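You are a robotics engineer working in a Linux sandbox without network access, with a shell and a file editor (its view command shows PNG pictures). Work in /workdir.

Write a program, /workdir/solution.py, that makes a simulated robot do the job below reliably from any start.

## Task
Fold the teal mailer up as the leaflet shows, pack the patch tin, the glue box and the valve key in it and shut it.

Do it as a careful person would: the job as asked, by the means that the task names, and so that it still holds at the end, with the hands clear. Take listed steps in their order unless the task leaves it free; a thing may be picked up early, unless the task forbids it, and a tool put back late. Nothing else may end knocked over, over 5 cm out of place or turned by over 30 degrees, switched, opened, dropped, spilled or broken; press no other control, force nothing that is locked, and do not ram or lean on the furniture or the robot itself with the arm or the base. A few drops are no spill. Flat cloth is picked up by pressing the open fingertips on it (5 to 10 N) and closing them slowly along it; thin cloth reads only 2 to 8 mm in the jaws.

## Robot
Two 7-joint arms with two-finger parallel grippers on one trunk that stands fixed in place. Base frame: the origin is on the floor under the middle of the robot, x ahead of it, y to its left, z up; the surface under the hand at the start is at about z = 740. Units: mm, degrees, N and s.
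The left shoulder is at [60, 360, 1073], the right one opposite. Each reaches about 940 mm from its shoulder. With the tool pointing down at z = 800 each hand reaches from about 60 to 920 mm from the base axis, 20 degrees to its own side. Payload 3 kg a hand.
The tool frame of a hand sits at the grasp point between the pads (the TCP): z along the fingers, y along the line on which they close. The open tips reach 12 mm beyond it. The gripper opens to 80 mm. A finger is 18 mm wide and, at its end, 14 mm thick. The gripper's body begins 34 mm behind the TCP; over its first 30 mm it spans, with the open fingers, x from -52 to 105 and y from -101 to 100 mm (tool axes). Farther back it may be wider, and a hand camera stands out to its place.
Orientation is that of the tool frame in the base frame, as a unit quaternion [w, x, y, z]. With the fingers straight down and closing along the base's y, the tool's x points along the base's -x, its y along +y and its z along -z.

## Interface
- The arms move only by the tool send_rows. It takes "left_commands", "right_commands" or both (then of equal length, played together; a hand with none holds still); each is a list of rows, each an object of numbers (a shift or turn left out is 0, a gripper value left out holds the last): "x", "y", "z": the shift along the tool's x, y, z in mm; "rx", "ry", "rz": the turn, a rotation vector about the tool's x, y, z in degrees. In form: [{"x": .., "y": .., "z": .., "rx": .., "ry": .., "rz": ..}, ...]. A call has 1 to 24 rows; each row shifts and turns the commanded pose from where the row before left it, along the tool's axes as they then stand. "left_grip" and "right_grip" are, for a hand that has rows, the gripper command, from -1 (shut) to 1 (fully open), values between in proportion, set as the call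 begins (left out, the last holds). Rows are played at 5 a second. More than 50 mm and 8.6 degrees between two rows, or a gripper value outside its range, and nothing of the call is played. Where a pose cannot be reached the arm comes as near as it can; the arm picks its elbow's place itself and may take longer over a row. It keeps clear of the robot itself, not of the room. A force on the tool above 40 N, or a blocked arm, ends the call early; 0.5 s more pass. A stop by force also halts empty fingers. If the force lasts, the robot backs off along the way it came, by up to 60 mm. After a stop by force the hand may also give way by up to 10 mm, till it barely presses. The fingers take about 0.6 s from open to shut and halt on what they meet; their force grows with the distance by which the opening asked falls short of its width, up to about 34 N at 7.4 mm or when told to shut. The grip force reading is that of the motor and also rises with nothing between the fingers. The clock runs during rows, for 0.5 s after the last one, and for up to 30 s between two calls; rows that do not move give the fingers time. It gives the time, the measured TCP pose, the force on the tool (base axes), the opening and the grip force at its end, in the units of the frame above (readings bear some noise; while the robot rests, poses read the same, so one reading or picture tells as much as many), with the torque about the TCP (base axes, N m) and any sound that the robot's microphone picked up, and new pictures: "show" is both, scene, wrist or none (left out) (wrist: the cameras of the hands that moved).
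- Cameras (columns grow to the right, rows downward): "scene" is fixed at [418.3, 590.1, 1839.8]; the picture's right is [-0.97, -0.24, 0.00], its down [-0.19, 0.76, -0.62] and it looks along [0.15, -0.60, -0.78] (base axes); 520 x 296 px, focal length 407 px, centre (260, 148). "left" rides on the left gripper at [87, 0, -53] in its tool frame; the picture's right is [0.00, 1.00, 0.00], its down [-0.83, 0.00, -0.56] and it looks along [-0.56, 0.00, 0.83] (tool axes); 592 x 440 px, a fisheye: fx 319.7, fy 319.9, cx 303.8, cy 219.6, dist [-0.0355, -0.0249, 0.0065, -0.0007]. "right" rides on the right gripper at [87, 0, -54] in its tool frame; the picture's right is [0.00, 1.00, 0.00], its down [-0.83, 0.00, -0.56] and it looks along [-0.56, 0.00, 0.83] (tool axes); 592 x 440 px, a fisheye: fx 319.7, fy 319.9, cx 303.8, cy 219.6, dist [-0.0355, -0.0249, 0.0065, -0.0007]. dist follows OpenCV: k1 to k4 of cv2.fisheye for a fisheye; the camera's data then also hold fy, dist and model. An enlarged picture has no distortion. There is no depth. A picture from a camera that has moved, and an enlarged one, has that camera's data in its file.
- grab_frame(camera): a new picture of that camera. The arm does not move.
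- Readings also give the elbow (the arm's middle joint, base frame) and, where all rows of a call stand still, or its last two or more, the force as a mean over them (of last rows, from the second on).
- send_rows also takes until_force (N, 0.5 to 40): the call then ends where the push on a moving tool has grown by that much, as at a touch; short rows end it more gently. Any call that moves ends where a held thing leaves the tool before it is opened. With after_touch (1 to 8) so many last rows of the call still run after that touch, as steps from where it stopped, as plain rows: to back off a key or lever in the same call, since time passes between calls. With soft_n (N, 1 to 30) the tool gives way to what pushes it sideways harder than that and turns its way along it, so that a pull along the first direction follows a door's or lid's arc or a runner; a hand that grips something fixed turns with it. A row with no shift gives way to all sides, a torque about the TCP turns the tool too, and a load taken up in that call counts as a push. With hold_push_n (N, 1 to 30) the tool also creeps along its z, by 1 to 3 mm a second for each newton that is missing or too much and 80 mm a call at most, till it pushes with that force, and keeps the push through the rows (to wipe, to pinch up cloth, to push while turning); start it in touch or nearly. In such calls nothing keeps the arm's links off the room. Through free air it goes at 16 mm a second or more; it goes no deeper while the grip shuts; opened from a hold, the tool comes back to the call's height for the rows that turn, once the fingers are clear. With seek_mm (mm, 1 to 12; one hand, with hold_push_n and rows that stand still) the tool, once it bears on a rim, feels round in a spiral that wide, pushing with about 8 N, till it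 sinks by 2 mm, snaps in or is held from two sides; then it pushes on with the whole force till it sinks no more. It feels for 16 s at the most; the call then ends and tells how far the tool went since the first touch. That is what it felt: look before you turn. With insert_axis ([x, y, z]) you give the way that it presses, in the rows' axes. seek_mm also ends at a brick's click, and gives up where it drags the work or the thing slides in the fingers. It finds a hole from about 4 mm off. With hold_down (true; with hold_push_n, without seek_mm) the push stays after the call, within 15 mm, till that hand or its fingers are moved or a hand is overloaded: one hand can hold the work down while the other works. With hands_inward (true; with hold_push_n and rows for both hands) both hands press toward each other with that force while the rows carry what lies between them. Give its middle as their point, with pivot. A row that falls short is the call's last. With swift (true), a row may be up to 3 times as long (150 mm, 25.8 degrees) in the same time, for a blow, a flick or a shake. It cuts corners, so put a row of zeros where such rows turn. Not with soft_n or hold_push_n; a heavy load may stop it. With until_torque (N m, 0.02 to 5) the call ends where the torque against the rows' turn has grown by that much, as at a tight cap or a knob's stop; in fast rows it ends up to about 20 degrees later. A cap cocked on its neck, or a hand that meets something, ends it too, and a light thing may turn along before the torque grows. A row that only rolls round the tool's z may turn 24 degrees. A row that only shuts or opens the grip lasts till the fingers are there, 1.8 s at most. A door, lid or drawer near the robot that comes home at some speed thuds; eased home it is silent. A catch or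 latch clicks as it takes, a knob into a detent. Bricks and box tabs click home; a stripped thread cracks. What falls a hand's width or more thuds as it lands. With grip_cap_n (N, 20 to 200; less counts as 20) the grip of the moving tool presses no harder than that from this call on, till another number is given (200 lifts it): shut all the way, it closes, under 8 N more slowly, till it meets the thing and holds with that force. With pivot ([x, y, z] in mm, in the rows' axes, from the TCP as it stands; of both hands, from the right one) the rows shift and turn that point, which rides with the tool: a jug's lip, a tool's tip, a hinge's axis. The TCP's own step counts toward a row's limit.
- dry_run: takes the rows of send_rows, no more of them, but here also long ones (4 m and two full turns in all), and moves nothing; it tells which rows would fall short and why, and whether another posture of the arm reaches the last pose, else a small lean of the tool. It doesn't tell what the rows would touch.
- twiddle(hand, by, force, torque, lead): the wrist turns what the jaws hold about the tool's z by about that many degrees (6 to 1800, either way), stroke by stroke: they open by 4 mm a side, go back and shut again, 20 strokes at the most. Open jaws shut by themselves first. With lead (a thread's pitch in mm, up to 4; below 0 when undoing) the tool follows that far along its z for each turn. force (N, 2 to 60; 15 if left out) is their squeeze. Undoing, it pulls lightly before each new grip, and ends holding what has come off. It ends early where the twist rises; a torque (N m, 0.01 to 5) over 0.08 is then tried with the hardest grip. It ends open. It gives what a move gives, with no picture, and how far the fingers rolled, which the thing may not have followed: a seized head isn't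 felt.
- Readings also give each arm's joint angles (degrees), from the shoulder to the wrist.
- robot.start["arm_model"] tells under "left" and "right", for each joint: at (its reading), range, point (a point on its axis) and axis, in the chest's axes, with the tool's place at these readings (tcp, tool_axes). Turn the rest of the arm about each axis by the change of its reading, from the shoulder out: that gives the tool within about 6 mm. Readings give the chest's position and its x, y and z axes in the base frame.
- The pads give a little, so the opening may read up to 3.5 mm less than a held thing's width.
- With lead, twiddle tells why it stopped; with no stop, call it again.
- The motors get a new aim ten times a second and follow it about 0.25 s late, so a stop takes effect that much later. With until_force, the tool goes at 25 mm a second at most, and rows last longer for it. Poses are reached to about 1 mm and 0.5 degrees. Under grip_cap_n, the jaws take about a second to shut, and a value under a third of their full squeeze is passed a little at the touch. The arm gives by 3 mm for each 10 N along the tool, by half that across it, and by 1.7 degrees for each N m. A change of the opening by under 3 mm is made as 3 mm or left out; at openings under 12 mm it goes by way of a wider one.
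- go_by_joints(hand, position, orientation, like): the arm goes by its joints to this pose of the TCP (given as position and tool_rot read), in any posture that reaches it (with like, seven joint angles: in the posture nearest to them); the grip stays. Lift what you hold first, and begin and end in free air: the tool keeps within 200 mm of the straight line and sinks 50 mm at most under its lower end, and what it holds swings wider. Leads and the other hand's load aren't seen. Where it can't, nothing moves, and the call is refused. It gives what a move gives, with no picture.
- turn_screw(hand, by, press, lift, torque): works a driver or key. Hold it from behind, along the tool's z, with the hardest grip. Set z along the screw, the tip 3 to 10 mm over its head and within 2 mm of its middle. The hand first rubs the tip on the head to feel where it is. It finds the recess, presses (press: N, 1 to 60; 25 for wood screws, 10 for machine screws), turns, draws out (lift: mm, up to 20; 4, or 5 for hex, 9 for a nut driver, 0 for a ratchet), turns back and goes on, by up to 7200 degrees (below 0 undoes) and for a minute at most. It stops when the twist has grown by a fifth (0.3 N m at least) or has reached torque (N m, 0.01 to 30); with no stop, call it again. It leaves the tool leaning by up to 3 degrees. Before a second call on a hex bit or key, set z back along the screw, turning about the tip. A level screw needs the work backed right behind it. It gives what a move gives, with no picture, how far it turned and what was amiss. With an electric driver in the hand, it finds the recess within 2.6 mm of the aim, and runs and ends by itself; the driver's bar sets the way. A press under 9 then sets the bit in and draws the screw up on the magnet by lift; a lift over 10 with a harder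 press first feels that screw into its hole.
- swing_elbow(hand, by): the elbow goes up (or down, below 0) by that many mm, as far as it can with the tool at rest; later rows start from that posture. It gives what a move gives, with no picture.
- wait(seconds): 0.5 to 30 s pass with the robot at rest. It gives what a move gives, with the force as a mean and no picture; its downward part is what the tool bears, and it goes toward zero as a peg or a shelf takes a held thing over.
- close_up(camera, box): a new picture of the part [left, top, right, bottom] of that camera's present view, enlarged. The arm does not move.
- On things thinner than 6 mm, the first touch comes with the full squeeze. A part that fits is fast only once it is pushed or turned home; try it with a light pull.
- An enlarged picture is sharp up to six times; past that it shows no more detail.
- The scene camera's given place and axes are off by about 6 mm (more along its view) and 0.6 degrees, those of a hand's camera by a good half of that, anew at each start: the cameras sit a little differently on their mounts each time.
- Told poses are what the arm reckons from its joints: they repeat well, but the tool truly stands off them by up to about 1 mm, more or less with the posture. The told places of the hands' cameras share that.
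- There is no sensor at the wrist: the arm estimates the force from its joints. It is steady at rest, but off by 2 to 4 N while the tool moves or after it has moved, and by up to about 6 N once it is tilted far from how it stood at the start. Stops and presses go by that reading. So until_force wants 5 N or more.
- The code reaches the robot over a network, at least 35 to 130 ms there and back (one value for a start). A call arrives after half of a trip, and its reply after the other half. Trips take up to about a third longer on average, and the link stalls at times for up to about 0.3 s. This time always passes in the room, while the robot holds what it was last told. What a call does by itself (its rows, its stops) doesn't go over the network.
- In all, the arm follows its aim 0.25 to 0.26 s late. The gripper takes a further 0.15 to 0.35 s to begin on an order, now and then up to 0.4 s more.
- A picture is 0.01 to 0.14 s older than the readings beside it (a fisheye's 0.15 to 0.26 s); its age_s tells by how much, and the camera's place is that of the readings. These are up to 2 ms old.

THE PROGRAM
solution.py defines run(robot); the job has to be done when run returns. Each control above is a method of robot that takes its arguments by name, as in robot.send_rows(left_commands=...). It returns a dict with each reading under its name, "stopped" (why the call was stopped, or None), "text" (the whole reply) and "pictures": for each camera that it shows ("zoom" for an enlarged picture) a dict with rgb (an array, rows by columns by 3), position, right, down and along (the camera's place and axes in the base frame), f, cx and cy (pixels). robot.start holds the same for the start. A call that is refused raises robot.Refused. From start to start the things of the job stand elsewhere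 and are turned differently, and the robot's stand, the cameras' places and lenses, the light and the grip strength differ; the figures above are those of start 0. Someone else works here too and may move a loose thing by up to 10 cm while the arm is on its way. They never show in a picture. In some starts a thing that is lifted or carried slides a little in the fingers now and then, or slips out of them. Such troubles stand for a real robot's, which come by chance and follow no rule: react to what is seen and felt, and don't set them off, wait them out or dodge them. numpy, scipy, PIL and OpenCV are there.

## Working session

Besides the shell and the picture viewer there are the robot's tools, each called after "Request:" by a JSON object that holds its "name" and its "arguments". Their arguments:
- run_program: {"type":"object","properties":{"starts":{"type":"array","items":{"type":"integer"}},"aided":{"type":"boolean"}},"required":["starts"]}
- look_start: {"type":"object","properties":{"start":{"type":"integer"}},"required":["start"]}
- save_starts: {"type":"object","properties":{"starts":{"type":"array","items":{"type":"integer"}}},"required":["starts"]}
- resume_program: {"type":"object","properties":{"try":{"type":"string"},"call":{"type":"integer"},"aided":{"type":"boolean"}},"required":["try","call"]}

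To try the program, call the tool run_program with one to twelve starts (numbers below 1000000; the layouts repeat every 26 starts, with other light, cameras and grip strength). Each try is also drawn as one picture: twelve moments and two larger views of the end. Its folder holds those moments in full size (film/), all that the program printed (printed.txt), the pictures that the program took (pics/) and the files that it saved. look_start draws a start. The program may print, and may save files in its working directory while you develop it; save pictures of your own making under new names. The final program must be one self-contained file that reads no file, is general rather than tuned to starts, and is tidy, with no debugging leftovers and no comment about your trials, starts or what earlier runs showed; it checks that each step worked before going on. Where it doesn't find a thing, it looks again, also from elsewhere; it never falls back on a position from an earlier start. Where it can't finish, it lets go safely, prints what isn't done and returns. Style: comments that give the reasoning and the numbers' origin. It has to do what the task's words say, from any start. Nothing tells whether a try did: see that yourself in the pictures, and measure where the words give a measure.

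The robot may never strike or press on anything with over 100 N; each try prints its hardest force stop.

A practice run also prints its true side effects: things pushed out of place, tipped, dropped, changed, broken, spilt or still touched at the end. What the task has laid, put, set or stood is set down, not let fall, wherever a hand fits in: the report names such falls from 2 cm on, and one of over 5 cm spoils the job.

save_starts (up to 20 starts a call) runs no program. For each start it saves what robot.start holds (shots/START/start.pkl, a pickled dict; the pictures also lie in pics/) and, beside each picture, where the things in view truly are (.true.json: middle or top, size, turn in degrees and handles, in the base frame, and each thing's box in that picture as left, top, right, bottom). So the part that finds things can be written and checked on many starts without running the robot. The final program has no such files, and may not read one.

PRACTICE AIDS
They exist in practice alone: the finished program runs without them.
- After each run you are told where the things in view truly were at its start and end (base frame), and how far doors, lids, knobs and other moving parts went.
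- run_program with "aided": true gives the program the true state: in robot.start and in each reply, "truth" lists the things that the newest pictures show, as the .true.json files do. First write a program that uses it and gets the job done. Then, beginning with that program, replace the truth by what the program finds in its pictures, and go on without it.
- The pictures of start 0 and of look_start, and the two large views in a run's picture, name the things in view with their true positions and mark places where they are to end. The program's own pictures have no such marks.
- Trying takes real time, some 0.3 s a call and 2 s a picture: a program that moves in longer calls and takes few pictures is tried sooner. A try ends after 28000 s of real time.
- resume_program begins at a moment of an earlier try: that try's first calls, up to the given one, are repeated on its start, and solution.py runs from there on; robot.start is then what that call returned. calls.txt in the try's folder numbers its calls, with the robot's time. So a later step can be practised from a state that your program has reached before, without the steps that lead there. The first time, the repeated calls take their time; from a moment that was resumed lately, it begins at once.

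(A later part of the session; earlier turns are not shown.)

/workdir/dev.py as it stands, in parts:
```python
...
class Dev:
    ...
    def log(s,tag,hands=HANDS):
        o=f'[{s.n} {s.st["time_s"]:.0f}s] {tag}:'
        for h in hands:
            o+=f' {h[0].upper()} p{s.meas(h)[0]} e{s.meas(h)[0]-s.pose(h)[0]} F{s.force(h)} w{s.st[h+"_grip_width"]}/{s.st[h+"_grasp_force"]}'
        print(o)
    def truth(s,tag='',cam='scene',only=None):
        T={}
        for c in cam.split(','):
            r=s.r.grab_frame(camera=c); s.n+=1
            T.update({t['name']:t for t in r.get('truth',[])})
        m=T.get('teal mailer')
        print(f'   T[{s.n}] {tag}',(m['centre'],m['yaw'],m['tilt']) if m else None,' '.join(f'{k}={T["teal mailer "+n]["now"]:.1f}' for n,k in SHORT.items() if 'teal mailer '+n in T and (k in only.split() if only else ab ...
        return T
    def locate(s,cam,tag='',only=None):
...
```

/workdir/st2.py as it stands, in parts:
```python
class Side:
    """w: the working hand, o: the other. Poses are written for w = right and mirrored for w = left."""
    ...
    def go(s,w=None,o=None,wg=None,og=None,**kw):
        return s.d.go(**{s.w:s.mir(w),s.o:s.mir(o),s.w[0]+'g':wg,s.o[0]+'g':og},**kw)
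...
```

```bash
cd /workdir && ls && cat mk.sh && cat dev.py && cat geo.py && cat st2.py
```

```text
col.py
common.py
dev.py
e1.py
e2.py
e3.py
e4.py
e5.py
e6.py
e7.py
e8.py
geo.py
kin.py
last.sh
mk.sh
mont.py
pics
runs
shots
solution.py
st2.py
start0
steps.py
t1.py
t2.py
t3.py
t4.py
tab.py
vis.py
#!/bin/bash
cat dev.py "$@" > solution.py
import numpy as np, json, re
from scipy.spatial.transform import Rotation as Rot
np.set_printoptions(precision=1,suppress=True,linewidth=200)
def q2R(q): return Rot.from_quat([q[1],q[2],q[3],q[0]]).as_matrix()
def R2q(R):
    x,y,z,w=Rot.from_matrix(R).as_quat(); return [w,x,y,z]
def Rx(a): return Rot.from_euler('x',a,degrees=True).as_matrix()
def Ry(a): return Rot.from_euler('y',a,degrees=True).as_matrix()
def Rz(a): return Rot.from_euler('z',a,degrees=True).as_matrix()
D=np.diag([-1.,1,-1])
V=lambda *a: np.array(a,float)
sind=lambda a: np.sin(np.radians(a))
cosd=lambda a: np.cos(np.radians(a))
HANDS=('left','right')
SHORT={'front wall':'F','back wall':'B','left front ear':'lfe','right front ear':'rfe','left back ear':'lbe','right back ear':'rbe','left outer wall':'lo','left wall top':'lt','left inner wall':'li','right outer wall':'ro','right wall top':'rt','right inner wall':'ri','lid':'lid','left lid wing':'lw','right lid wing':'rw','tuck flap':'tuck'}
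class SystemExit_(Exception): pass
class Dev:
    strict=True
    def joints(s): return {h:s.st[h+'_joint angles'] for h in HANDS}
    def __init__(s,robot):
        s.r=robot; s.st=robot.start; s.cmd={}; s.n=0; s.A={}; s.free=''
        s.o=V(0,0,0); s.Rb=np.eye(3)
        for h in HANDS: s.sync(h)
    def pressed(s,h,dz):
        p,R=s.cmd[h]; s.cmd[h]=(p-V(0,0,dz),R)
    def frame(s,x,y,yaw,z=740.):
        s.o=V(x,y,z); s.Rb=Rz(yaw)
    def sync(s,h):
        s.cmd[h]=(V(*s.st[h+'_position']),q2R(s.st[h+'_tool_rot']))
    def pose(s,h):
        p,R=s.cmd[h]; return s.Rb.T@(p-s.o),s.Rb.T@R
    def meas(s,h):
        return s.Rb.T@(V(*s.st[h+'_position'])-s.o),s.Rb.T@q2R(s.st[h+'_tool_rot'])
    def force(s,h): return s.Rb.T@V(*s.st.get(h+'_mean force',s.st[h+'_ft_force']))
    def go(s,left=None,right=None,step=40,turn=8,lg=None,rg=None,still=0,**kw):
        """left/right: (p,R) or list of them, box frame; lists of both hands are played in step."""
        W={h:([w] if isinstance(w,tuple) else list(w)) for h,w in (('left',left),('right',right)) if w is not None}
        G={'left':lg,'right':rg}
        for h in HANDS:
            if G[h] is not None and h not in W: W[h]=[s.pose(h)]
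        m=max(len(w) for w in W.values())
        for h in W: W[h]=[(s.o+s.Rb@np.asarray(p,float),s.Rb@R) for p,R in W[h]]; W[h]+=[W[h][-1]]*(m-len(W[h]))
        cur=dict(s.cmd); P={h:[] for h in W}
        for i in range(m):
            n=1
            for h in W:
                n=max(n,int(np.ceil(np.linalg.norm(W[h][i][0]-cur[h][0])/step-1e-6)),int(np.ceil(np.degrees(Rot.from_matrix(cur[h][1].T@W[h][i][1]).magnitude())/turn-1e-6)))
            for h in W:
                p0,R0=cur[h];p1,R1=W[h][i];rv=Rot.from_matrix(R0.T@R1).as_rotvec()
                P[h]+=[(p0+(p1-p0)*k/n,R0@Rot.from_rotvec(rv*k/n).as_matrix()) for k in range(1,n+1)]
                cur[h]=W[h][i]
        for h in W: P[h]+=[P[h][-1]]*still
        N=len(P[h]); show=kw.pop('show',None); retry=kw.pop('retry',0); a=-24
        while a+24<N:
            a+=24
            args=dict(kw)
            for h in W:
                rows=[]
                for p,R in P[h][a:a+24]:
                    p0,R0=s.cmd[h]; d=R0.T@(p-p0); r=np.degrees(Rot.from_matrix(R0.T@R).as_rotvec())
                    rows.append(dict(zip(('x','y','z','rx','ry','rz'),[round(float(t),4) for t in (*d,*r)])))
                    s.cmd[h]=(p,R)
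                args[h+'_commands']=rows
                if G[h] is not None: args[h+'_grip']=float(np.clip(G[h]/40-1,-1,1))
            if show and a+24>=N: args['show']=show
            s.st=s.r.send_rows(**args); s.n+=1
            odd=s.odd()
            if odd: print('  !',s.n,odd)
            if s.st['stopped'] or 'out of reach' in s.st['text'] or 'hold_push_n' in kw or 'soft_n' in kw:
                for h in W: s.sync(h)
                m=re.search(r'stopped in row (\d+)',s.st['text'])
                if retry and m: retry-=1; a+=max(0,int(m[1])-2)-24; continue
                if ('out of reach' in s.st['text'] or s.st['stopped'] and 'until_force' not in kw) and s.strict: s.log('short'); print(s.joints()); raise SystemExit_()
                if s.st['stopped'] or 'out of reach' in s.st['text']: return False
        return True
    def odd(s):
        return ' | '.join(l for l in s.st['text'].split('\n') if not l.startswith(('time_s','left_','right_','chest','left joints allow','right joints allow','truth','stops so far')))[:400]
    def wait(s,t):
        s.st=s.r.wait(seconds=t); s.n+=1
    def log(s,tag,hands=HANDS):
        o=f'[{s.n} {s.st["time_s"]:.0f}s] {tag}:'
        for h in hands:
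            o+=f' {h[0].upper()} p{s.meas(h)[0]} e{s.meas(h)[0]-s.pose(h)[0]} F{s.force(h)} w{s.st[h+"_grip_width"]}/{s.st[h+"_grasp_force"]}'
        print(o)
    def truth(s,tag='',cam='scene',only=None):
        T={}
        for c in cam.split(','):
            r=s.r.grab_frame(camera=c); s.n+=1
            T.update({t['name']:t for t in r.get('truth',[])})
        m=T.get('teal mailer')
        print(f'   T[{s.n}] {tag}',(m['centre'],m['yaw'],m['tilt']) if m else None,' '.join(f'{k}={T["teal mailer "+n]["now"]:.1f}' for n,k in SHORT.items() if 'teal mailer '+n in T and (k in only.split() if only else abs(T['teal mailer '+n]['now'])>.5)))
        return T
    def locate(s,cam,tag='',only=None):
        T=s.truth(tag,cam,only); m=T['teal mailer']; A=[];B=[]
        for n,p in (('',(0,0)),(' inside',(4,0))):
            if 'teal mailer'+n in T: t=T['teal mailer'+n]; A.append(p); B.append((t.get('centre') or t['top'])[:2])
        for n,p in (('front wall',(-51.5,0)),('back wall',(51.5,0)),('left outer wall',(0,88)),('right outer wall',(0,-88))):
            if 'teal mailer '+n in T: A.append(p); B.append(T['teal mailer '+n]['pivot'][:2])
        A=np.array(A,float);B=np.array(B,float); a=A-A.mean(0); b=B-B.mean(0); y0=np.radians(m['yaw']+90); y0=np.array([np.cos(y0),np.sin(y0)])*8000
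        yaw=np.degrees(np.arctan2((a[:,0]*b[:,1]-a[:,1]*b[:,0]).sum()+y0[1],(a*b).sum()+y0[0]))
        c=B.mean(0)-Rz(yaw)[:2,:2]@A.mean(0); s.frame(c[0],c[1],yaw); s.T=T
        s.A.update({k:T['teal mailer '+n]['now'] for n,k in SHORT.items() if 'teal mailer '+n in T}); return T
    def ang(s,k):
        n=[a for a,b in SHORT.items() if b==k][0]; return s.T['teal mailer '+n]['now']
def at(pt,R,off):
    """pose that puts the tool-frame point off at pt"""
    return (np.asarray(pt,float)-R@np.asarray(off,float),R)

def Ra(ax,a): return Rot.from_rotvec(np.radians(a)*np.asarray(ax,float)).as_matrix()
Z=V(0,0,1)
def run(robot):
    try: main(robot)
    except SystemExit_: print('ABORT')
M=np.diag([1.,-1,1]); TIP=12.2; FX=8.8; FY=14.
def T(psi,az=0,lean=0): return Ra(np.cross(Z,V(cosd(az),sind(az),0)),lean)@Rz(psi)@D
FRONT,BACK,RIGHT,LEFT=180,0,-90,90
def mirv(P): return [(u,-v) for u,v in P]
EAR=[(54.5,85),(54.5,128),(58.5,131.5),(91,131.5),(104.5,107.5),(106,85)]
WING=[(112,77),(114.5,88),(122,100),(133,111),(146,120),(154,124),(184,124),(201,77)]
PAN={'base':(None,None,None,[(-51.5,-88),(51.5,-88),(51.5,88),(-51.5,88)]),
 'F':('base',(-51.5,0),(0,1,0),[(-51.5,-85.5),(-51.5,85.5),(-108.5,85.5),(-108.5,12),(-100,8.5),(-96.5,0),(-100,-8.5),(-108.5,-12),(-108.5,-85.5)]),
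 'B':('base',(51.5,0),(0,-1,0),[(51.5,-85.5),(109,-85.5),(109,85.5),(51.5,85.5)]),
 'lid':('B',(109,0),(0,-1,0),[(109,-77),(209,-77),(209,77),(109,77)]),
 'tuck':('lid',(209,0),(0,-1,0),[(209,-71.5),(239,-71.5),(253,-65.5),(259,-51.5),(259,51.5),(253,65.5),(239,71.5),(209,71.5)])}
for c,g in (('l',1),('r',-1)):
    m=(lambda P:P) if g>0 else mirv; ax=(g,0,0)
    PAN[c+'fe']=('F',(0,85*g),ax,m([(-u,v) for u,v in EAR])); PAN[c+'be']=('B',(0,85*g),ax,m(EAR)); PAN[c+'w']=('lid',(0,77*g),ax,m(WING))
    PAN[c+'o']=('base',(0,88*g),ax,m([(-52.5,88),(52.5,88),(52.5,146),(-52.5,146)]))
    PAN[c+'t']=(c+'o',(0,146*g),ax,m([(-48.5,146),(48.5,146),(48.5,153),(-48.5,153)]))
    PAN[c+'i']=(c+'t',(0,153*g),ax,m([(-48.3,153),(48.3,153),(45.3,207.5),(10,207.5),(10,210.5),(-10,210.5),(-10,207.5),(-45.3,207.5)]))
def xf(k,A):
    par,h,ax,_=PAN[k]
    if par is None: return A.get('R',np.eye(3)),A.get('t',np.zeros(3))
    R0,t0=xf(par,A); a=A.get(k,A.get(k[0]+'i',0) if k in('lt','rt') else 0); R=Ra(ax,a); h=V(*h,1.5)
    return R0@R,R0@(h-R@h)+t0
def pt(k,A,u,v,z=1.5):
    R,t=xf(k,A); return R@V(u,v,z)+t
class Side:
    """w: the working hand, o: the other. Poses are written for w = right and mirrored for w = left."""
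    def __init__(s,d,w): s.d=d; s.w=w; s.o='left' if w=='right' else 'right'; s.m=np.eye(3) if w=='right' else M; s.c=w[0]
    def mir(s,x):
        if x is None: return None
        if isinstance(x,tuple): return (s.m@x[0],s.m@x[1]@s.m)
        return [s.mir(y) for y in x]
    def go(s,w=None,o=None,wg=None,og=None,**kw):
        return s.d.go(**{s.w:s.mir(w),s.o:s.mir(o),s.w[0]+'g':wg,s.o[0]+'g':og},**kw)
    def pose(s,k): return s.mir(s.d.pose(getattr(s,k)))
    def shift(s,k,*dp,**kw):
        p,R=s.pose(k); return s.go(**{k:(p+V(*dp),R)},**kw)
    def via(s,k,P,g=None):
        """turn the hand beside the box, where nothing is in the way of its 200 mm wide body"""
        sg=-1 if k=='w' else 1; p,R=s.pose(k); c=V(-50,sg*255,max(170,min(p[2],P[0][2])))
        a,b=(spin(X,-sg) for X in (R,P[1])); n=int(abs(b-a)//60)+1
        path=[(V(p[0],sg*max(sg*p[1],215),max(p[2],110)),R)]+[(c,T(a+(b-a)*i/n)) for i in range(1,n)]+[(c,P[1]),P]
        s.go(**{k:path,k+'g':g},step=45,turn=8.4)
def spin(R,sg):
    """the hand's turn about the vertical, within the range of its wrist (sg: +1 right arm)"""
    Q=R@D; a=np.degrees(np.arctan2(Q[1,0]-Q[0,1],Q[0,0]+Q[1,1]))
    return sg*((sg*a+115)%360-115)
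def off(P,*dp): return (P[0]+V(*dp),P[1])
def about(P,c,R): return (c+R@(P[0]-c),R@P[1])
def span(a,b,step): return np.linspace(a,b,int(np.ceil(abs(b-a)/step))+1)
def hold(s,pt,R,o,w,press=7,z0=8):
    s.go(o=at(V(*pt,45),R,o),og=w); s.go(o=at(V(*pt,z0),R,o),step=15)
    s.go(o=[at(V(*pt,z),R,o) for z in list(np.arange(z0-3,4.5,-3))+[4,3,3,2,0]+list(np.linspace(-2,3-press,3))],still=1,retry=2); s.d.log('hold',[s.o])
def unhold(s,up=45):
    s.shift('o',0,0,16,step=6); s.shift('o',0,0,up-6)
def drag(d,x,y,yaw,psi=-180):
    s=Side(d,'right')
    for k in range(3):
        dp=d.Rb.T@(V(x,y,740)-d.o); dy=yaw-np.degrees(np.arctan2(d.Rb[1,0],d.Rb[0,0]))
        if np.linalg.norm(dp)<4 and abs(dy)<2: return
        R=T(psi); hold(s,(0,0),R,(0,0,TIP),80,7)
        p0,R0=d.meas('left'); p,_=d.pose('left')
        d.go(left=(p+dp,Rz(dy)@R),step=6,turn=3,still=1)
        e=p0+dp-d.meas('left')[0]; e[2]=0
        d.go(left=(p+dp+e,Rz(dy)@R),step=3,still=1); d.log('drag',['left'])
        q=d.meas('left')[0]; d.go(left=(V(q[0],q[1],TIP+6),Rz(dy)@R),step=4); s.shift('o',0,0,60)
        d.locate('left')
def wall_pose(hu,r,a,R,v,gap=0,s=15):
    """closed fingers leaning to the front carry the edge of a panel that turns about u = hu"""
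    e=V(-cosd(a),0,sind(a)); n=V(-sind(a),0,-cosd(a))
    if a>55: return at(V(hu,v,1.5)+(r-s)*e+(1.5+gap)*n,R,(-FX,0,TIP))
    return at(V(hu,v,1.5)+r*e+(1.5+gap)*n,R,(-FX,0,TIP-s))
RF=T(0,FRONT,35)
def reverse_lift(d):
    s=Side(d,'right'); v=-28
    P=lambda a,gap=0: wall_pose(51.5,160,a,RF,v,gap)
    s.go(w=(V(-190,-150,120),T(0)),wg=0)
    hold(s,(85,0),T(-180,BACK,8),(FX,0,TIP),80,9)
    p=P(0,10)[0]; s.go(w=[(p+V(-30,0,60),RF),(p+V(-30,0,0),RF)]); s.go(w=P(0,10),step=10)
    s.go(w=[P(a) for a in range(0,43,3)],still=1); d.log('base up'); d.truth('','right')
    s.go(w=[P(a) for a in range(42,5,-3)]); s.shift('w',-40,0,0); unhold(s,60)
    d.A['B']=14; d.locate('right,left')
def front_wall(d):
    s=Side(d,'right'); v=-40
    hold(s,(22,22),T(-180,BACK,11),(FX,0,TIP),80,9,z0=14); d.locate('right')
    P=lambda a,gap=0: wall_pose(-51.5,57,a,RF,v,gap,np.interp(a,(110,150),(15,20)))
    p=P(0,10)[0]; s.go(w=(p+V(-30,0,0),RF)); s.go(w=P(0,10),step=10); d.free='F lfe rfe'
    s.go(w=[P(a) for a in range(0,136,8)]+[P(a) for a in range(132,157,4)],still=1); d.log('F 156'); d.truth('','right')
    s.go(w=[P(a) for a in range(159,175,3)],still=1); d.log('F 174'); d.truth('','right')
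    s.go(w=[P(a) for a in range(168,70,-8)]); d.A['F']=85; d.free=''; s.shift('w',-30,0,0); s.shift('w',0,-60,100); unhold(s,100); d.locate('right,left')
RB=T(-90,RIGHT,45)
def lid_pose(a,gap=0,r=180):
    e=V(cosd(a),0,sind(a)); n=V(sind(a),0,-cosd(a)); sl=np.interp(a,(60,100),(15,22))
    pts=np.array([(x,y,z) for y in (-FY,FY) for x,z in ((FX,TIP-sl),(FX,TIP),(-FX,TIP))])@RB.T
    p=V(51.5,-71.5,1.5)+r*e; p[1]-=(RB@V(FX,0,TIP-sl))[1]
    return (p+n*(1.5+gap-(pts@n).min()),RB)
RS=T(-90,LEFT,12)
def back_wall(d):
    s=Side(d,'right'); P=lid_pose(15,10)
    s.via('w',(V(P[0][0],-210,130),RB),0)
    s.go(o=[(V(10,30,130),T(-90)),(V(-8,0,120),T(0)),(V(-8,0,80),T(0))]); hold(s,(-8,0),T(0),(0,0,TIP),80,z0=20)
    s.go(w=off(P,0,-45,0)); s.go(w=P,step=15); d.free='lid tuck rw lw B rbe lbe'
    s.go(w=[lid_pose(a) for a in range(20,81,5)]+[lid_pose(a) for a in range(75,29,-5)]); d.A['B']=32; unhold(s,100); d.locate('right')
    s.go(o=(V(0,195,110),RS),og=70); hold(s,(0,197),RS,(FX,0,TIP),70,9)
    s.go(w=[lid_pose(a) for a in range(35,146,5)],still=1); d.log('B 145'); d.truth('','left')
    s.go(w=[lid_pose(a) for a in range(140,54,-5)]); d.A.update(B=68,lid=4); d.free=''; s.shift('w',0,-90,0); unhold(s,100); d.locate('right,left,scene')
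def ear_pose(k,W,a,R,z,rho=33,gap=0,ys=(-FY,FY),give=0):
    """The finger that stands outside the ear pushes it; a free wall gives way."""
    sg=1 if k=='rbe' else -1; A={k:a,PAN[k][0]:W+(give*cosd(a) if not gap else 0)}; Rk,t=xf(k,A); n=Rk[:,2]; up=Rk[:,0]*sg
    pts=np.array([(x,y,TIP) for x in (-FX,FX) for y in ys])@R.T; low=pts[:,2].min()
    pts=np.vstack([pts,pts+np.outer((low+50-z-pts[:,2])/R[2,2],R[:,2])])
    w=np.exp((pts@n-(pts@n).max())/3.); c=w@pts/w.sum()
    p=pt(k,A,sg*51.5,-85-rho)-c; p-=n*(1.5+gap+(pts@n).max()-c@n)
    return p+up*(z-low-p[2])/up[2],R
def back_ear_pose(W,a,w,gap=0):
    az=np.interp(a,(0,100),(-96,-135)) if w else np.interp(a,(40,120),(-115,-150)); R=T(az+180,az,27)
    return ear_pose('rbe',W,a,R,28,np.interp(a,(20,80),(37,33)),gap,(-w/2-FY,-w/2) if w else (-FY,FY),8)
def pinch_pose(F,up=0): return about(at(V(-51.5,56,37+up),T(-90,LEFT,30),(0,0,TIP)),V(-51.5,0,1.5),Ry(F-90))
RFE=T(0,RIGHT,12)
def ears(s):
    d=s.d; c=s.c; F=d.A['F']; W=d.A['B']
    s.via('o',off(pinch_pose(F),-10,20,70),40); s.go(o=[pinch_pose(F,35),pinch_pose(F)],step=15); d.free='F'; s.go(og=0,still=3)
    s.go(o=pinch_pose(88,-1),turn=4,still=1); d.log('upright',[s.o]); d.A['F']=88; d.free=''
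    P=lambda *a: back_ear_pose(W,*a); Q=P(0,50,12)
    s.via('w',off(Q,0,-45,70),50); s.go(w=[off(Q,0,-45,0),Q],step=20); d.free=c+'be'
    s.go(w=[P(a,50) for a in range(0,101,10)]+[P(a,50) for a in range(90,29,-10)]); s.shift('w',0,-45,0); d.A[c+'be']=50; d.free=''; s.shift('w',0,0,90); d.locate(s.w+','+s.o)
    E=lambda a,gap=0: ear_pose('rfe',88,a,RFE,22,28,gap); Q=E(0,12)
    s.go(w=off(Q,-5,-30,80),wg=0); s.go(w=[off(Q,0,0,60),Q],step=25); d.free=c+'fe'
    s.go(w=[E(a) for a in range(0,161,10)]+[E(a) for a in range(150,69,-10)]); d.A[c+'fe']=83; s.shift('w',0,-15,0); d.free=''; s.shift('w',0,-40,70)
    Q=P(48,0,8)
    s.go(w=off(Q,0,-45,70)); s.go(w=[off(Q,5,-35,0),Q],step=20); d.free=c+'be'
    s.go(w=[P(a,0) for a in range(50,151,10)]+[P(a,0) for a in range(140,69,-10)]); d.A[c+'be']=77; s.shift('w',0,-30,0); d.free=''; s.shift('w',-10,-40,90)
    s.go(o=pinch_pose(F,-1),turn=4); s.go(og=40,still=2); d.A['F']=F; s.go(o=pinch_pose(F,45),step=20); s.shift('o',0,40,50); d.locate(s.w+','+s.o+',scene')
def lid_grip_pose(B,lid,roll=0,out=0):
    """the other hand pinches the lid from its side, across the tuck's crease"""
    A=dict(B=B,lid=lid); R=Ry(90-B-lid)@T(-90,LEFT,55)
    return about(at(pt('lid',A,203,54),R,(0,0,TIP+out)),V(0,88,0),Rx(-roll))
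def grip_lid(s,to):
    d=s.d; B,lid=d.A['B'],d.A['lid']
    s.via('o',lid_grip_pose(B,lid,0,70),60); s.go(o=lid_grip_pose(B,lid),step=15); d.free='lid tuck lw rw'; s.go(og=0,still=4); d.log('lid pinch',[s.o])
    s.go(o=[lid_grip_pose(b,lid) for b in span(B,to,3)],still=1); d.A['B']=to; d.free=''; d.log('lid up',[s.o]); d.truth('',s.w+','+s.o)
def drop_lid(s,to):
    d=s.d; d.free='lid tuck lw rw'; s.go(o=[lid_grip_pose(b,d.A['lid']) for b in span(d.A['B'],to,3)]); d.A['B']=to; s.go(og=60,still=2); d.free=''; s.go(o=lid_grip_pose(to,d.A['lid'],0,80),step=25)
def flap_pose(a,gap=0,u=-42):
    e=V(0,-cosd(a),sind(a)); n=V(0,-sind(a),-cosd(a)); h=V(u,-88,1.5)
    if a>45: return at(h+101.5*e+(1.5+gap)*n,RB,(FX,0,TIP))
    return at(h+119.5*e+(1.5+gap)*n,RB,(FX,0,TIP-18))
def flap_up(s):
    d=s.d; c=s.c; G=lambda r: lid_grip_pose(d.A['B'],d.A['lid'],r); d.free=f'{c}o {c}t {c}i lid tuck lw rw'
    Q=at(V(-42,-185,32),RB,(FX,0,TIP))
    s.via('w',off(Q,0,-60,80),0); s.go(o=[G(r) for r in span(0,11,1.5)],still=1); d.truth('rolled',s.w)
    s.go(w=off(Q,0,-50,0)); s.go(w=Q,step=15); d.truth('under',s.w)
    s.go(w=flap_pose(25),o=G(0),step=6,still=1); d.log('flap 25'); d.truth('',s.w)
    s.go(w=[flap_pose(a) for a in range(30,81,5)]+[flap_pose(a) for a in range(75,29,-5)]); s.shift('w',0,-60,0); d.A[c+'o']=34; d.free=''; s.shift('w',0,0,80); d.locate(s.w)
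RW=T(0,RIGHT,8); WW=46
def roll_pose(a,th,gap=0,rho=36):
    A=dict(ro=a,rt=min(th*.6,65),ri=th-min(th*.6,65)); Rk,t=xf('ri',A); n=Rk[:,2]
    if a<82: return at(pt('ri',A,-8,-207.5)-n*(1.5+gap),RW,(0,WW/2+FY,TIP-18.5))
    pts=np.array([(0,y,TIP) for y in (WW/2,WW/2+FY)])@RW.T
    w=np.exp((pts@n-(pts@n).max())/3.); c=w@pts/w.sum()
    return pt('ri',A,-8,-153-rho)-c-n*(1.5+gap+(pts@n).max()-c@n),RW
def roll_wall(s):
    d=s.d; c=s.c; a0=d.A[c+'o']; Q=roll_pose(a0,0,10)
    s.via('w',off(Q,0,-30,70),WW); s.go(w=[off(Q,0,-30,0),Q],step=20); d.free=f'{c}o {c}t {c}i {c}fe {c}be'
    s.go(w=[roll_pose(a,0) for a in span(a0,90,5)]+[roll_pose(91,t) for t in range(10,151,10)],still=1); d.log('rolled'); d.truth('',s.o)
    P=lambda z: at(V(-8,-85,z),T(0),(0,0,TIP))
    s.go(w=P(24),wg=24,step=3,still=1); d.log('down'); d.truth('',s.w)
    s.go(wg=0,still=4); d.log('click'); d.truth('',s.o+','+s.w)
    s.go(wg=20,still=2); d.truth('eased',s.w); s.go(w=P(10),step=2,still=1); d.log('palm'); d.truth('',s.w)
    s.go(wg=0,still=4); d.log('click'); d.truth('',s.w)
    s.go(wg=40,still=2); d.A.update({c+'o':90,c+'t':90,c+'i':90,c+'fe':90,c+'be':90}); s.shift('w',0,0,90); d.free=''; d.locate(s.w)
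```

```bash
cd /workdir && cat col.py && cat t4.py && cat e7.py && cat vis.py && cat mont.py
```

```text
from dev import *
exec(open('/workdir/geo.py').read()); exec(open('/workdir/st2.py').read())
import cv2
_S={}
def samples(k):
    if k not in _S:
        P=np.array(PAN[k][3],float); o=[]
        for a,b in zip(P,np.roll(P,-1,0)): o+=list(np.linspace(a,b,int(np.linalg.norm(a-b)/1.5)+2))
        for u in np.arange(P[:,0].min(),P[:,0].max(),2.5):
            for v in np.arange(P[:,1].min(),P[:,1].max(),2.5):
                if cv2.pointPolygonTest(P.astype(np.float32),(float(u),float(v)),False)>0: o.append((u,v))
        _S[k]=np.c_[o,np.full(len(o),1.5)]
    return _S[k]
def parts(w):
    h=w/2; P={}
    for n,g in (('f+',1),('f-',-1)):
        P[n]=[((-8.8,8.8),sorted((g*h,g*(h+14))),(-6,12.2)),((-9.5,9.5),sorted((g*(h+1),g*(h+18))),(-20,-6)),((-10.5,10.5),sorted((g*(h+1),g*(h+24))),(-36,-20))]
    P['body']=[((-19,19),(-101,101),(-50,-34)),((-25,25),(-101,101),(-85,-50)),((-31,31),(-90,90),(-102,-85))]
    P['l7']=[((-44,44),(-44,44),(-260,-102))]
    P['blk']=[((-52,-20),(-16,16),(-83,-45))]
    P['cam']=[((70,105),(-22,22),(-72,-35)),((20,80),(-15,15),(-100,-70))]
    return P
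def sdf(X,b):
    b=np.array(b,float); q=np.abs(X-b.mean(1))-(b[:,1]-b[:,0])/2
def hpts(pose,w):
    p,R=pose; o={}
    for n,bs in parts(w).items():
        X=[]
        for b in bs:
            g=[np.linspace(lo,hi,max(2,int((hi-lo)/6)+1)) for lo,hi in b]; G=np.stack(np.meshgrid(*g),-1).reshape(-1,3); X.append(G[sdf(G,b)>-.1])
        o[n]=np.vstack(X)@R.T+p
    return o
def chk(pose,w,A,lim=8,other=None,skip=''):
    p,R=pose; out=[]
    for k in PAN:
        if k in skip.split(): continue
        Rk,t=xf(k,A); X=(samples(k)@Rk.T+t-p)@R; X=X[(abs(X[:,0])<120)&(abs(X[:,1])<115)&(X[:,2]<25)]
        if not len(X): continue
        for n,bs in parts(w).items():
            d=min(sdf(X,b).min() for b in bs)-1.5
            if d<lim: out.append((round(d,1),n,k))
    H=hpts(pose,w)
    for n,X in H.items():
        if X[:,2].min()<lim: out.append((round(X[:,2].min(),1),n,'TABLE'))
    if other is not None and np.linalg.norm(other[0][0]-p)<330:
        (p2,R2),w2=other
        for n,X in H.items():
            for n2,bs in parts(w2).items():
                d=min(sdf((X-p2)@R2,b).min() for b in bs)
                if d<lim+10: out.append((round(d,1),n,'O'+n2))
    return ' '.join(f'{n}/{k}:{d}' for d,n,k in sorted(out))
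def draw(fn,hands,A,views=((180,25),(-90,5),(180,89.9)),s=1.3,c=V(0,0,70),size=480):
    ims=[]
    for az,el in views:
        e=V(cosd(az)*cosd(el),sind(az)*cosd(el),sind(el)); r=np.cross(Z,e); r/=np.linalg.norm(r); up=np.cross(e,r); F=[]
        for k in PAN:
            Rk,t=xf(k,A); P=np.c_[PAN[k][3],np.full(len(PAN[k][3]),1.5)]@Rk.T+t; F.append((P,(150,140,20)))
        for ((p,R),w),col in zip(hands,((60,60,220),(40,160,40))):
            for n,bs in parts(w).items():
                for b in bs:
                    for i in range(3):
                        for j in (0,1):
                            q=np.zeros((4,3)); q[:,i]=b[i][j]; q[:,(i+1)%3]=np.array(b[(i+1)%3])[[0,0,1,1]]; q[:,(i+2)%3]=np.array(b[(i+2)%3])[[0,1,1,0]]; F.append((q@R.T+p,col))
        im=np.full((size,size,3),255,np.uint8)
        for P,col in F: cv2.polylines(im,[np.int32(np.c_[size/2+s*(P-c)@r,size/2-s*(P-c)@up]*8)],True,col,1,cv2.LINE_AA,3)
        ims.append(im)
    cv2.imwrite(fn,np.hstack(ims))

import inspect
class Mock(Dev):
    def __init__(s,A={},L=(V(0,255,200),T(-90)),R=(V(-50,-255,200),T(0))):
        s.A=dict(A); s.free=''; s.o=V(0,0,0); s.Rb=np.eye(3); s.cmd={'left':L,'right':R}; s.w={'left':80,'right':80}; s.n=0; s.path=[]
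    def meas(s,h): return s.pose(h)
    def log(s,*a): pass
    def truth(s,*a): pass
    def locate(s,*a): pass
    def go(s,left=None,right=None,lg=None,rg=None,**kw):
        W={h:([w] if isinstance(w,tuple) else list(w)) for h,w in (('left',left),('right',right)) if w is not None}; bad={}
        for h,g in (('left',lg),('right',rg)):
            if g is not None: s.w[h]=g
        for h in W:
            o='left' if h=='right' else 'right'
            for P in W[h]:
                p0,R0=s.cmd[h]; rv=Rot.from_matrix(R0.T@P[1]).as_rotvec(); n=int(max(np.linalg.norm(P[0]-p0)/20,np.degrees(np.linalg.norm(rv))/12))+1
                for k in range(1,n+1):
                    Q=(p0+(P[0]-p0)*k/n,R0@Rot.from_rotvec(rv*k/n).as_matrix()); s.path.append({h:Q,o:s.cmd[o]})
                    if s.check:
                      for x in chk(Q,s.w[h],s.A,3,(s.cmd[o],s.w[o]),s.free+' base').split():
                        a,b=x.split(':')
                        if not(a[0]=='f' and a.endswith('TABLE')) and float(b)<(8 if '/O' in a else 3): bad[a]=min(bad.get(a,99),float(b))
                s.cmd[h]=P
        if bad:
            f=[x for x in inspect.stack() if x.function not in('go','shift','via','hold','unhold')][0]; print(f.function,f.lineno,list(W),bad)
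        return True
    check=True
from col import *
d=Mock(dict(B=14),L=(V(85,0,70),T(-180,BACK,8)),R=(V(-160,-28,30),RF)); R,L=Side(d,'right'),Side(d,'left')
front_wall(d); back_wall(d); ears(R); ears(L); grip_lid(L,86); flap_up(L); roll_wall(L); drop_lid(L,80); grip_lid(R,86); flap_up(R); roll_wall(R)
def main(robot):
    d=Dev(robot); d.locate('left,right,scene')
    d.go(left=(V(0,100,200),T(-90)),right=(V(-120,-250,200),D))
    drag(d,450+70,0,0)
    first_bends(d); back_wall(d)
import numpy as np, json, cv2
from PIL import Image
def load(f):
    f=f.replace('.png','')
    p=json.load(open(f+'.json'))
    for k in ('position','right','down','along'): p[k]=np.array(p[k],float)
    p['rgb']=np.array(Image.open(f+'.png').convert('RGB'))
    return p
def project(pic,P):
    d=np.asarray(P,float)-pic['position']
    x,y,z=d@pic['right'],d@pic['down'],d@pic['along']
    if pic.get('model')=='fisheye':
        r=np.maximum(np.hypot(x,y),1e-9);th=np.arctan2(r,z);k=pic['dist']
        td=th*(1+k[0]*th**2+k[1]*th**4+k[2]*th**6+k[3]*th**8)
        return np.stack([pic['cx']+pic['f']*td*x/r,pic['cy']+pic['fy']*td*y/r],-1)
    z=np.maximum(z,1e-6)
    return np.stack([pic['cx']+pic['f']*x/z,pic['cy']+pic.get('fy',pic['f'])*y/z],-1)
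def ortho(pic,c,yaw,ur,vr,z,s):
    u=np.arange(ur[0],ur[1],1/s);v=np.arange(vr[0],vr[1],1/s)
    U,V=np.meshgrid(u,v,indexing='ij')
    a=np.radians(yaw)
    P=np.stack([c[0]+U*np.cos(a)-V*np.sin(a),c[1]+U*np.sin(a)+V*np.cos(a),U*0+z],-1)
    m=project(pic,P).astype(np.float32)
    return cv2.remap(pic['rgb'],m[...,0],m[...,1],cv2.INTER_CUBIC)
import sys
from PIL import Image, ImageDraw
def mont(files,out,cols=3,w=None,rot=0):
    ims=[Image.open(f).convert('RGB').rotate(rot) for f in files]
    if w: ims=[i.resize((w,int(i.height*w/i.width)),Image.LANCZOS) for i in ims]
    W=max(i.width for i in ims);H=max(i.height for i in ims)
    M=Image.new('RGB',(W*cols,H*((len(ims)+cols-1)//cols)))
    for k,i in enumerate(ims):
        ImageDraw.Draw(i).text((3,3),files[k].split('/')[-1],fill=(255,255,0))
        M.paste(i,((k%cols)*W,(k//cols)*H))
    M.save(out)
if __name__=='__main__':
    mont(sys.argv[4:],sys.argv[1],int(sys.argv[2]),int(sys.argv[3]) or None)
```

```bash
cd /workdir && cat e8.py; cat last.sh; ls runs; ls runs/036* ; ls start0 start0/pics
```

```text
def main(robot):
    d=Dev(robot); d.locate('left,right'); s=Side(d,'right'); W=73
    P=lambda *a: back_ear_pose(W,*a); p,R=P(48,0,8); tr=lambda t: d.truth(t,'scene,left','B lid tuck rw rbe')
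    tr('0'); s.go(w=(p+V(0,-45,70),R),wg=0); tr('above'); s.go(w=(p+V(10,-35,0),R),step=20); tr('side'); s.go(w=(p,R),step=20); tr('in')
    for a0 in (50,80,110,140):
        s.go(w=[P(a,0) for a in range(a0,min(151,a0+21),10)],still=1); tr(a0)
    s.go(w=[P(a,0) for a in range(140,69,-10)]); s.shift('w',0,-30,0); s.shift('w',-10,-40,90); d.locate(s.w)
    flap_up(s); print('@',d.n); roll_wall(s); print('@',d.n)
#!/bin/bash
d=$(ls -d /workdir/runs/* | tail -1); echo $d; cat $d/printed.txt
003_start7
004_start7
005_start7
006_start7
007_start7
008_start7
009_start7
010_start7
011_start7
012_start7
013_start7
014_start7
015_start7
016_start7
017_start7
018_start7
019_start16
020_start7
021_start7
022_start7
023_start7
024_start7
025_start7
026_start7
027_start7
028_start15
029_start15
030_start15
031_start15
032_start15
033_start15
034_start15
035_start15
036_start15
calls.txt
film
film.png
pics
printed.txt
solution.py
start0:
pics

start0/pics:
000_left.json
000_left.png
000_right.json
000_right.png
000_scene.json
000_scene.png
```

View /workdir/start0/pics/000_scene.png

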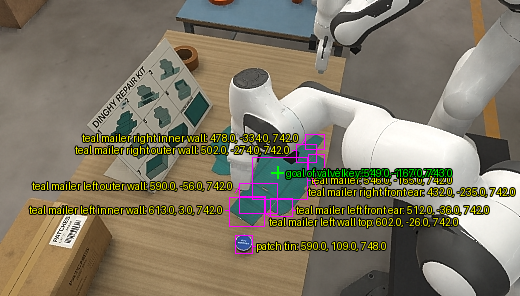

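```bash
cd /workdir && cat > e9.py <<'EOF'
def main(robot):
    d=Dev(robot); d.A['B']=14; d.locate('left,right'); R,L=Side(d,'right'),Side(d,'left')
    for f,a in ((front_wall,(d,)),(back_wall,(d,)),(ears,(R,)),(ears,(L,)),(grip_lid,(L,86)),(flap_up,(L,)),(roll_wall,(L,)),(drop_lid,(L,80)),(grip_lid,(R,86)),(flap_up,(R,)),(roll_wall,(R,))):
        print('@@',f.__name__,d.n); f(*a)
EOF
sed -i 's/s=Side(d,.right.); v=-40/s=Side(d,"right"); v=-30/' st2.py; ./mk.sh geo.py st2.py e9.py; python t4.py
```

```text
front_wall 60 ['left'] {'cam/lid': 0.6}
front_wall 62 ['right'] {'cam/TABLE': -48.9, 'body/TABLE': -0.4}
front_wall 62 ['right'] {'cam/TABLE': -48.9, 'body/TABLE': -0.4}
front_wall 63 ['right'] {'cam/TABLE': -38.9}
front_wall 64 ['right'] {'cam/TABLE': -19.7, 'f-/ro': 2.5}
front_wall 65 ['right'] {'cam/TABLE': -15.9, 'f-/ro': 2.5}
back_wall 77 ['right'] {'body/rw': 0.4}
back_wall 79 ['left'] {'f+/li': -7.5, 'f-/li': -7.3}
ears 100 ['right'] {'body/rw': -6.5}
ears 101 ['right'] {'body/rw': -5.5, 'cam/rfe': -2.4}
ears 107 ['right'] {'cam/rfe': -0.6}
ears 108 ['left'] {'f+/F': -4.1, 'f-/F': 0.2}
ears 100 ['left'] {'body/lw': -6.5}
ears 101 ['left'] {'body/lw': -5.5, 'cam/lfe': -2.4}
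ears 107 ['left'] {'cam/lfe': -0.2}
ears 108 ['right'] {'f-/F': -4.1, 'f+/F': 0.2}
roll_wall 139 ['left'] {'f-/li': -0.0}
roll_wall 139 ['right'] {'f+/ri': -0.0}
```

Request:
{"name": "resume_program", "arguments": {"try": "029_start15", "call": 34, "aided": true}}

```text
start 15: the program ran to its end; ended at 64 s after 12 calls; force stops 1, the hardest at 44 N; side effects: rk box is still touched; rk box front is still touched; picture: runs/037_start15/film.png
truly, at the start (base frame, mm): teal mailer middle [571.0, 50.0, 742.0], turned -90.0 degrees; patch tin middle [810.0, 338.0, 748.0], turned 35.0 degrees; teal mailer inside top [575.0, 50.0, 743.0], turned -90.0 degrees; glue box middle [575.0, -290.0, 748.0], turned 49.0 degrees; valve key middle [660.0, -222.0, 748.0], turned -101.0 degrees; teal mailer left inner wall middle [573.0, 232.0, 742.0], turned to -0.0 degrees (shut 90.0, open 0.0); teal mailer left wall top middle [573.0, 200.0, 742.0], turned to -0.0 degrees (shut 90.0, open 0.0); teal mailer left outer wall middle [572.0, 168.0, 742.0], turned to 0.0 degrees (shut 90.0, open 0.0); teal mailer left back ear middle [651.0, 157.0, 741.0], turned to 0.0 degrees (shut 90.0, open 0.0); teal mailer right inner wall middle [570.0, -131.0, 742.0], turned to -0.0 degrees (shut 90.0, open 0.0); teal mailer left front ear middle [493.0, 159.0, 742.0], turned to 0.0 degrees (shut 90.0, open 0.0); teal mailer right wall top middle [570.0, -99.0, 742.0], turned to -0.0 degrees (shut 90.0, open 0.0); teal mailer left lid wing middle [732.0, 147.0, 741.0], turned to 0.0 degrees (shut 90.0, open 0.0); teal mailer right outer wall middle [570.0, -67.0, 742.0], turned to 0.0 degrees (shut 90.0, open 0.0); teal mailer right front ear middle [491.0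, -56.0, 742.0], turned to 0.0 degrees (shut 90.0, open 0.0); teal mailer right back ear middle [649.0, -58.0, 741.0], turned to -0.0 degrees (shut 90.0, open 0.0)
truly, at the end (base frame, mm): teal mailer middle [529.0, -3.0, 741.0], turned -88.0 degrees; patch tin middle [810.0, 338.0, 748.0], turned 35.0 degrees; teal mailer inside top [533.0, -2.0, 743.0], turned -88.0 degrees; glue box middle [575.0, -290.0, 748.0], turned 49.0 degrees; valve key middle [660.0, -222.0, 748.0], turned -101.0 degrees; teal mailer front wall middle [500.0, -3.0, 760.0], turned to 140.7 degrees (shut 90.0, open 0.0); teal mailer back wall middle [609.0, 0.0, 748.0], turned to 13.5 degrees (shut 90.0, open 0.0); teal mailer right front ear middle [498.0, -110.0, 763.0], turned to -14.5 degrees (shut 90.0, open 0.0); teal mailer left front ear middle [492.0, 103.0, 763.0], turned to -14.5 degrees (shut 90.0, open 0.0); teal mailer left outer wall middle [526.0, 115.0, 742.0], turned to 0.0 degrees (shut 90.0, open 0.0); teal mailer right outer wall middle [532.0, -120.0, 742.0], turned to 0.1 degrees (shut 90.0, open 0.0); teal mailer left back ear middle [604.0, 107.0, 748.0], turned to 0.0 degrees (shut 90.0, open 0.0); teal mailer left wall top middle [525.0, 147.0, 742.0], turned to -0.0 degrees (shut 90.0, open 0.0); teal mailer right wall top middle [533.0, -152.0, 742.0], turned to 0.0 degrees (shut 90.0, open 0.0); teal mailer lid middle [685.0, 2.0, 767.0], turned to 0.1 degrees (shut 90.0, open 0.0); teal mailer right back ear middle [610.0, -108.0, 748.0], turned to 0.0 degrees (shut 90.0, open 0.0)
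truly, parts that move: teal mailer left inner wall turns from 90 (shut) to 0 (open) degrees: -0 at the start, -0 to -0 on the way, -0 at the end; teal mailer left wall top turns from 90 (shut) to 0 (open) degrees: -0 at the start, -0 to -0 on the way, -0 at the end; teal mailer left outer wall turns from 90 (shut) to 0 (open) degrees: 0 at the start, 0 to 1.2 on the way, 0 at the end; teal mailer left back ear turns from 90 (shut) to 0 (open) degrees: 0 at the start, 0 to 0 on the way, 0 at the end; teal mailer right inner wall turns from 90 (shut) to 0 (open) degrees: -0 at the start, -0 to -0 on the way, -0 at the end; teal mailer left front ear turns from 90 (shut) to 0 (open) degrees: 0 at the start, -19.9 to 0 on the way, -14.5 at the end; teal mailer right wall top turns from 90 (shut) to 0 (open) degrees: -0 at the start, -0 to -0 on the way, 0 at the end; teal mailer left lid wing turns from 90 (shut) to 0 (open) degrees: 0 at the start, 0 to 0 on the way, 0 at the end
   T[2]  ([523.0, 0.0, 754.0], -89.0, 14) F=1.3 B=14.1 lo=1.2 ro=1.2
@@ front_wall 2
[5 54s] hold: L p[16.3 21.6 16.1] e[ 0.6 -0.4  8.4] F[-6.5  4.  21.5] w79.9/0.0
   T[6]  ([521.0, 0.0, 741.0], -89.0, 0) F=1.3 B=13.6 lo=0.8 ro=0.8
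[10 62s] F 156: L p[20.7 21.  16.2] e[ 3.3 -1.3  8.5] F[ 0.5 -1.4 19.5] w79.9/0.0 R p[-33.4 -29.4  29.2] e[-0.8  0.6  6.3] F[-2.2 -1.7 15.1] w0.0/29.7
   T[11]  ([524.0, -1.0, 741.0], -89.0, 0) F=143.8 B=13.6 lfe=-19.9 rfe=-19.9
  ! 12 stopped in row 7 (right hand): the force on the tool passed its limit at 44 N (the readings are from after the stop); the commanded pose is now the measured one
[12 64s] short: L p[21.7 21.2 16.4] e[ 4.3 -1.   8.7] F[-0.6 -2.4  1.3] w79.9/0.0 R p[-31.3 -27.4  30.7] e[0. 0. 0.] F[-0.4  1.3  6. ] w9.9/0.0
{'left': [7.8, 44.3, 26.4, 108.7, -20.0, 41.1, -133.8], 'right': [89.8, 48.5, -46.1, 138.4, -9.7, -16.9, 69.9]}
ABORT
```

```bash
cd /workdir && python - <<'EOF'
s=open('st2.py').read()
s=s.replace("""    s.go(w=[P(a) for a in range(159,175,3)],still=1); d.log('F 174'); d.truth('','right')
    s.go(w=[P(a) for a in range(168,70,-8)]); d.A['F']=85;""","""    s.go(w=[P(a) for a in range(158,163,2)],still=1); d.log('F 162'); d.truth('','right')
    s.go(w=[P(a) for a in range(156,60,-8)]); d.A['F']=77;""")
open('st2.py','w').write(s)
EOF
./mk.sh geo.py st2.py e9.py
```

```text
(no output)
```

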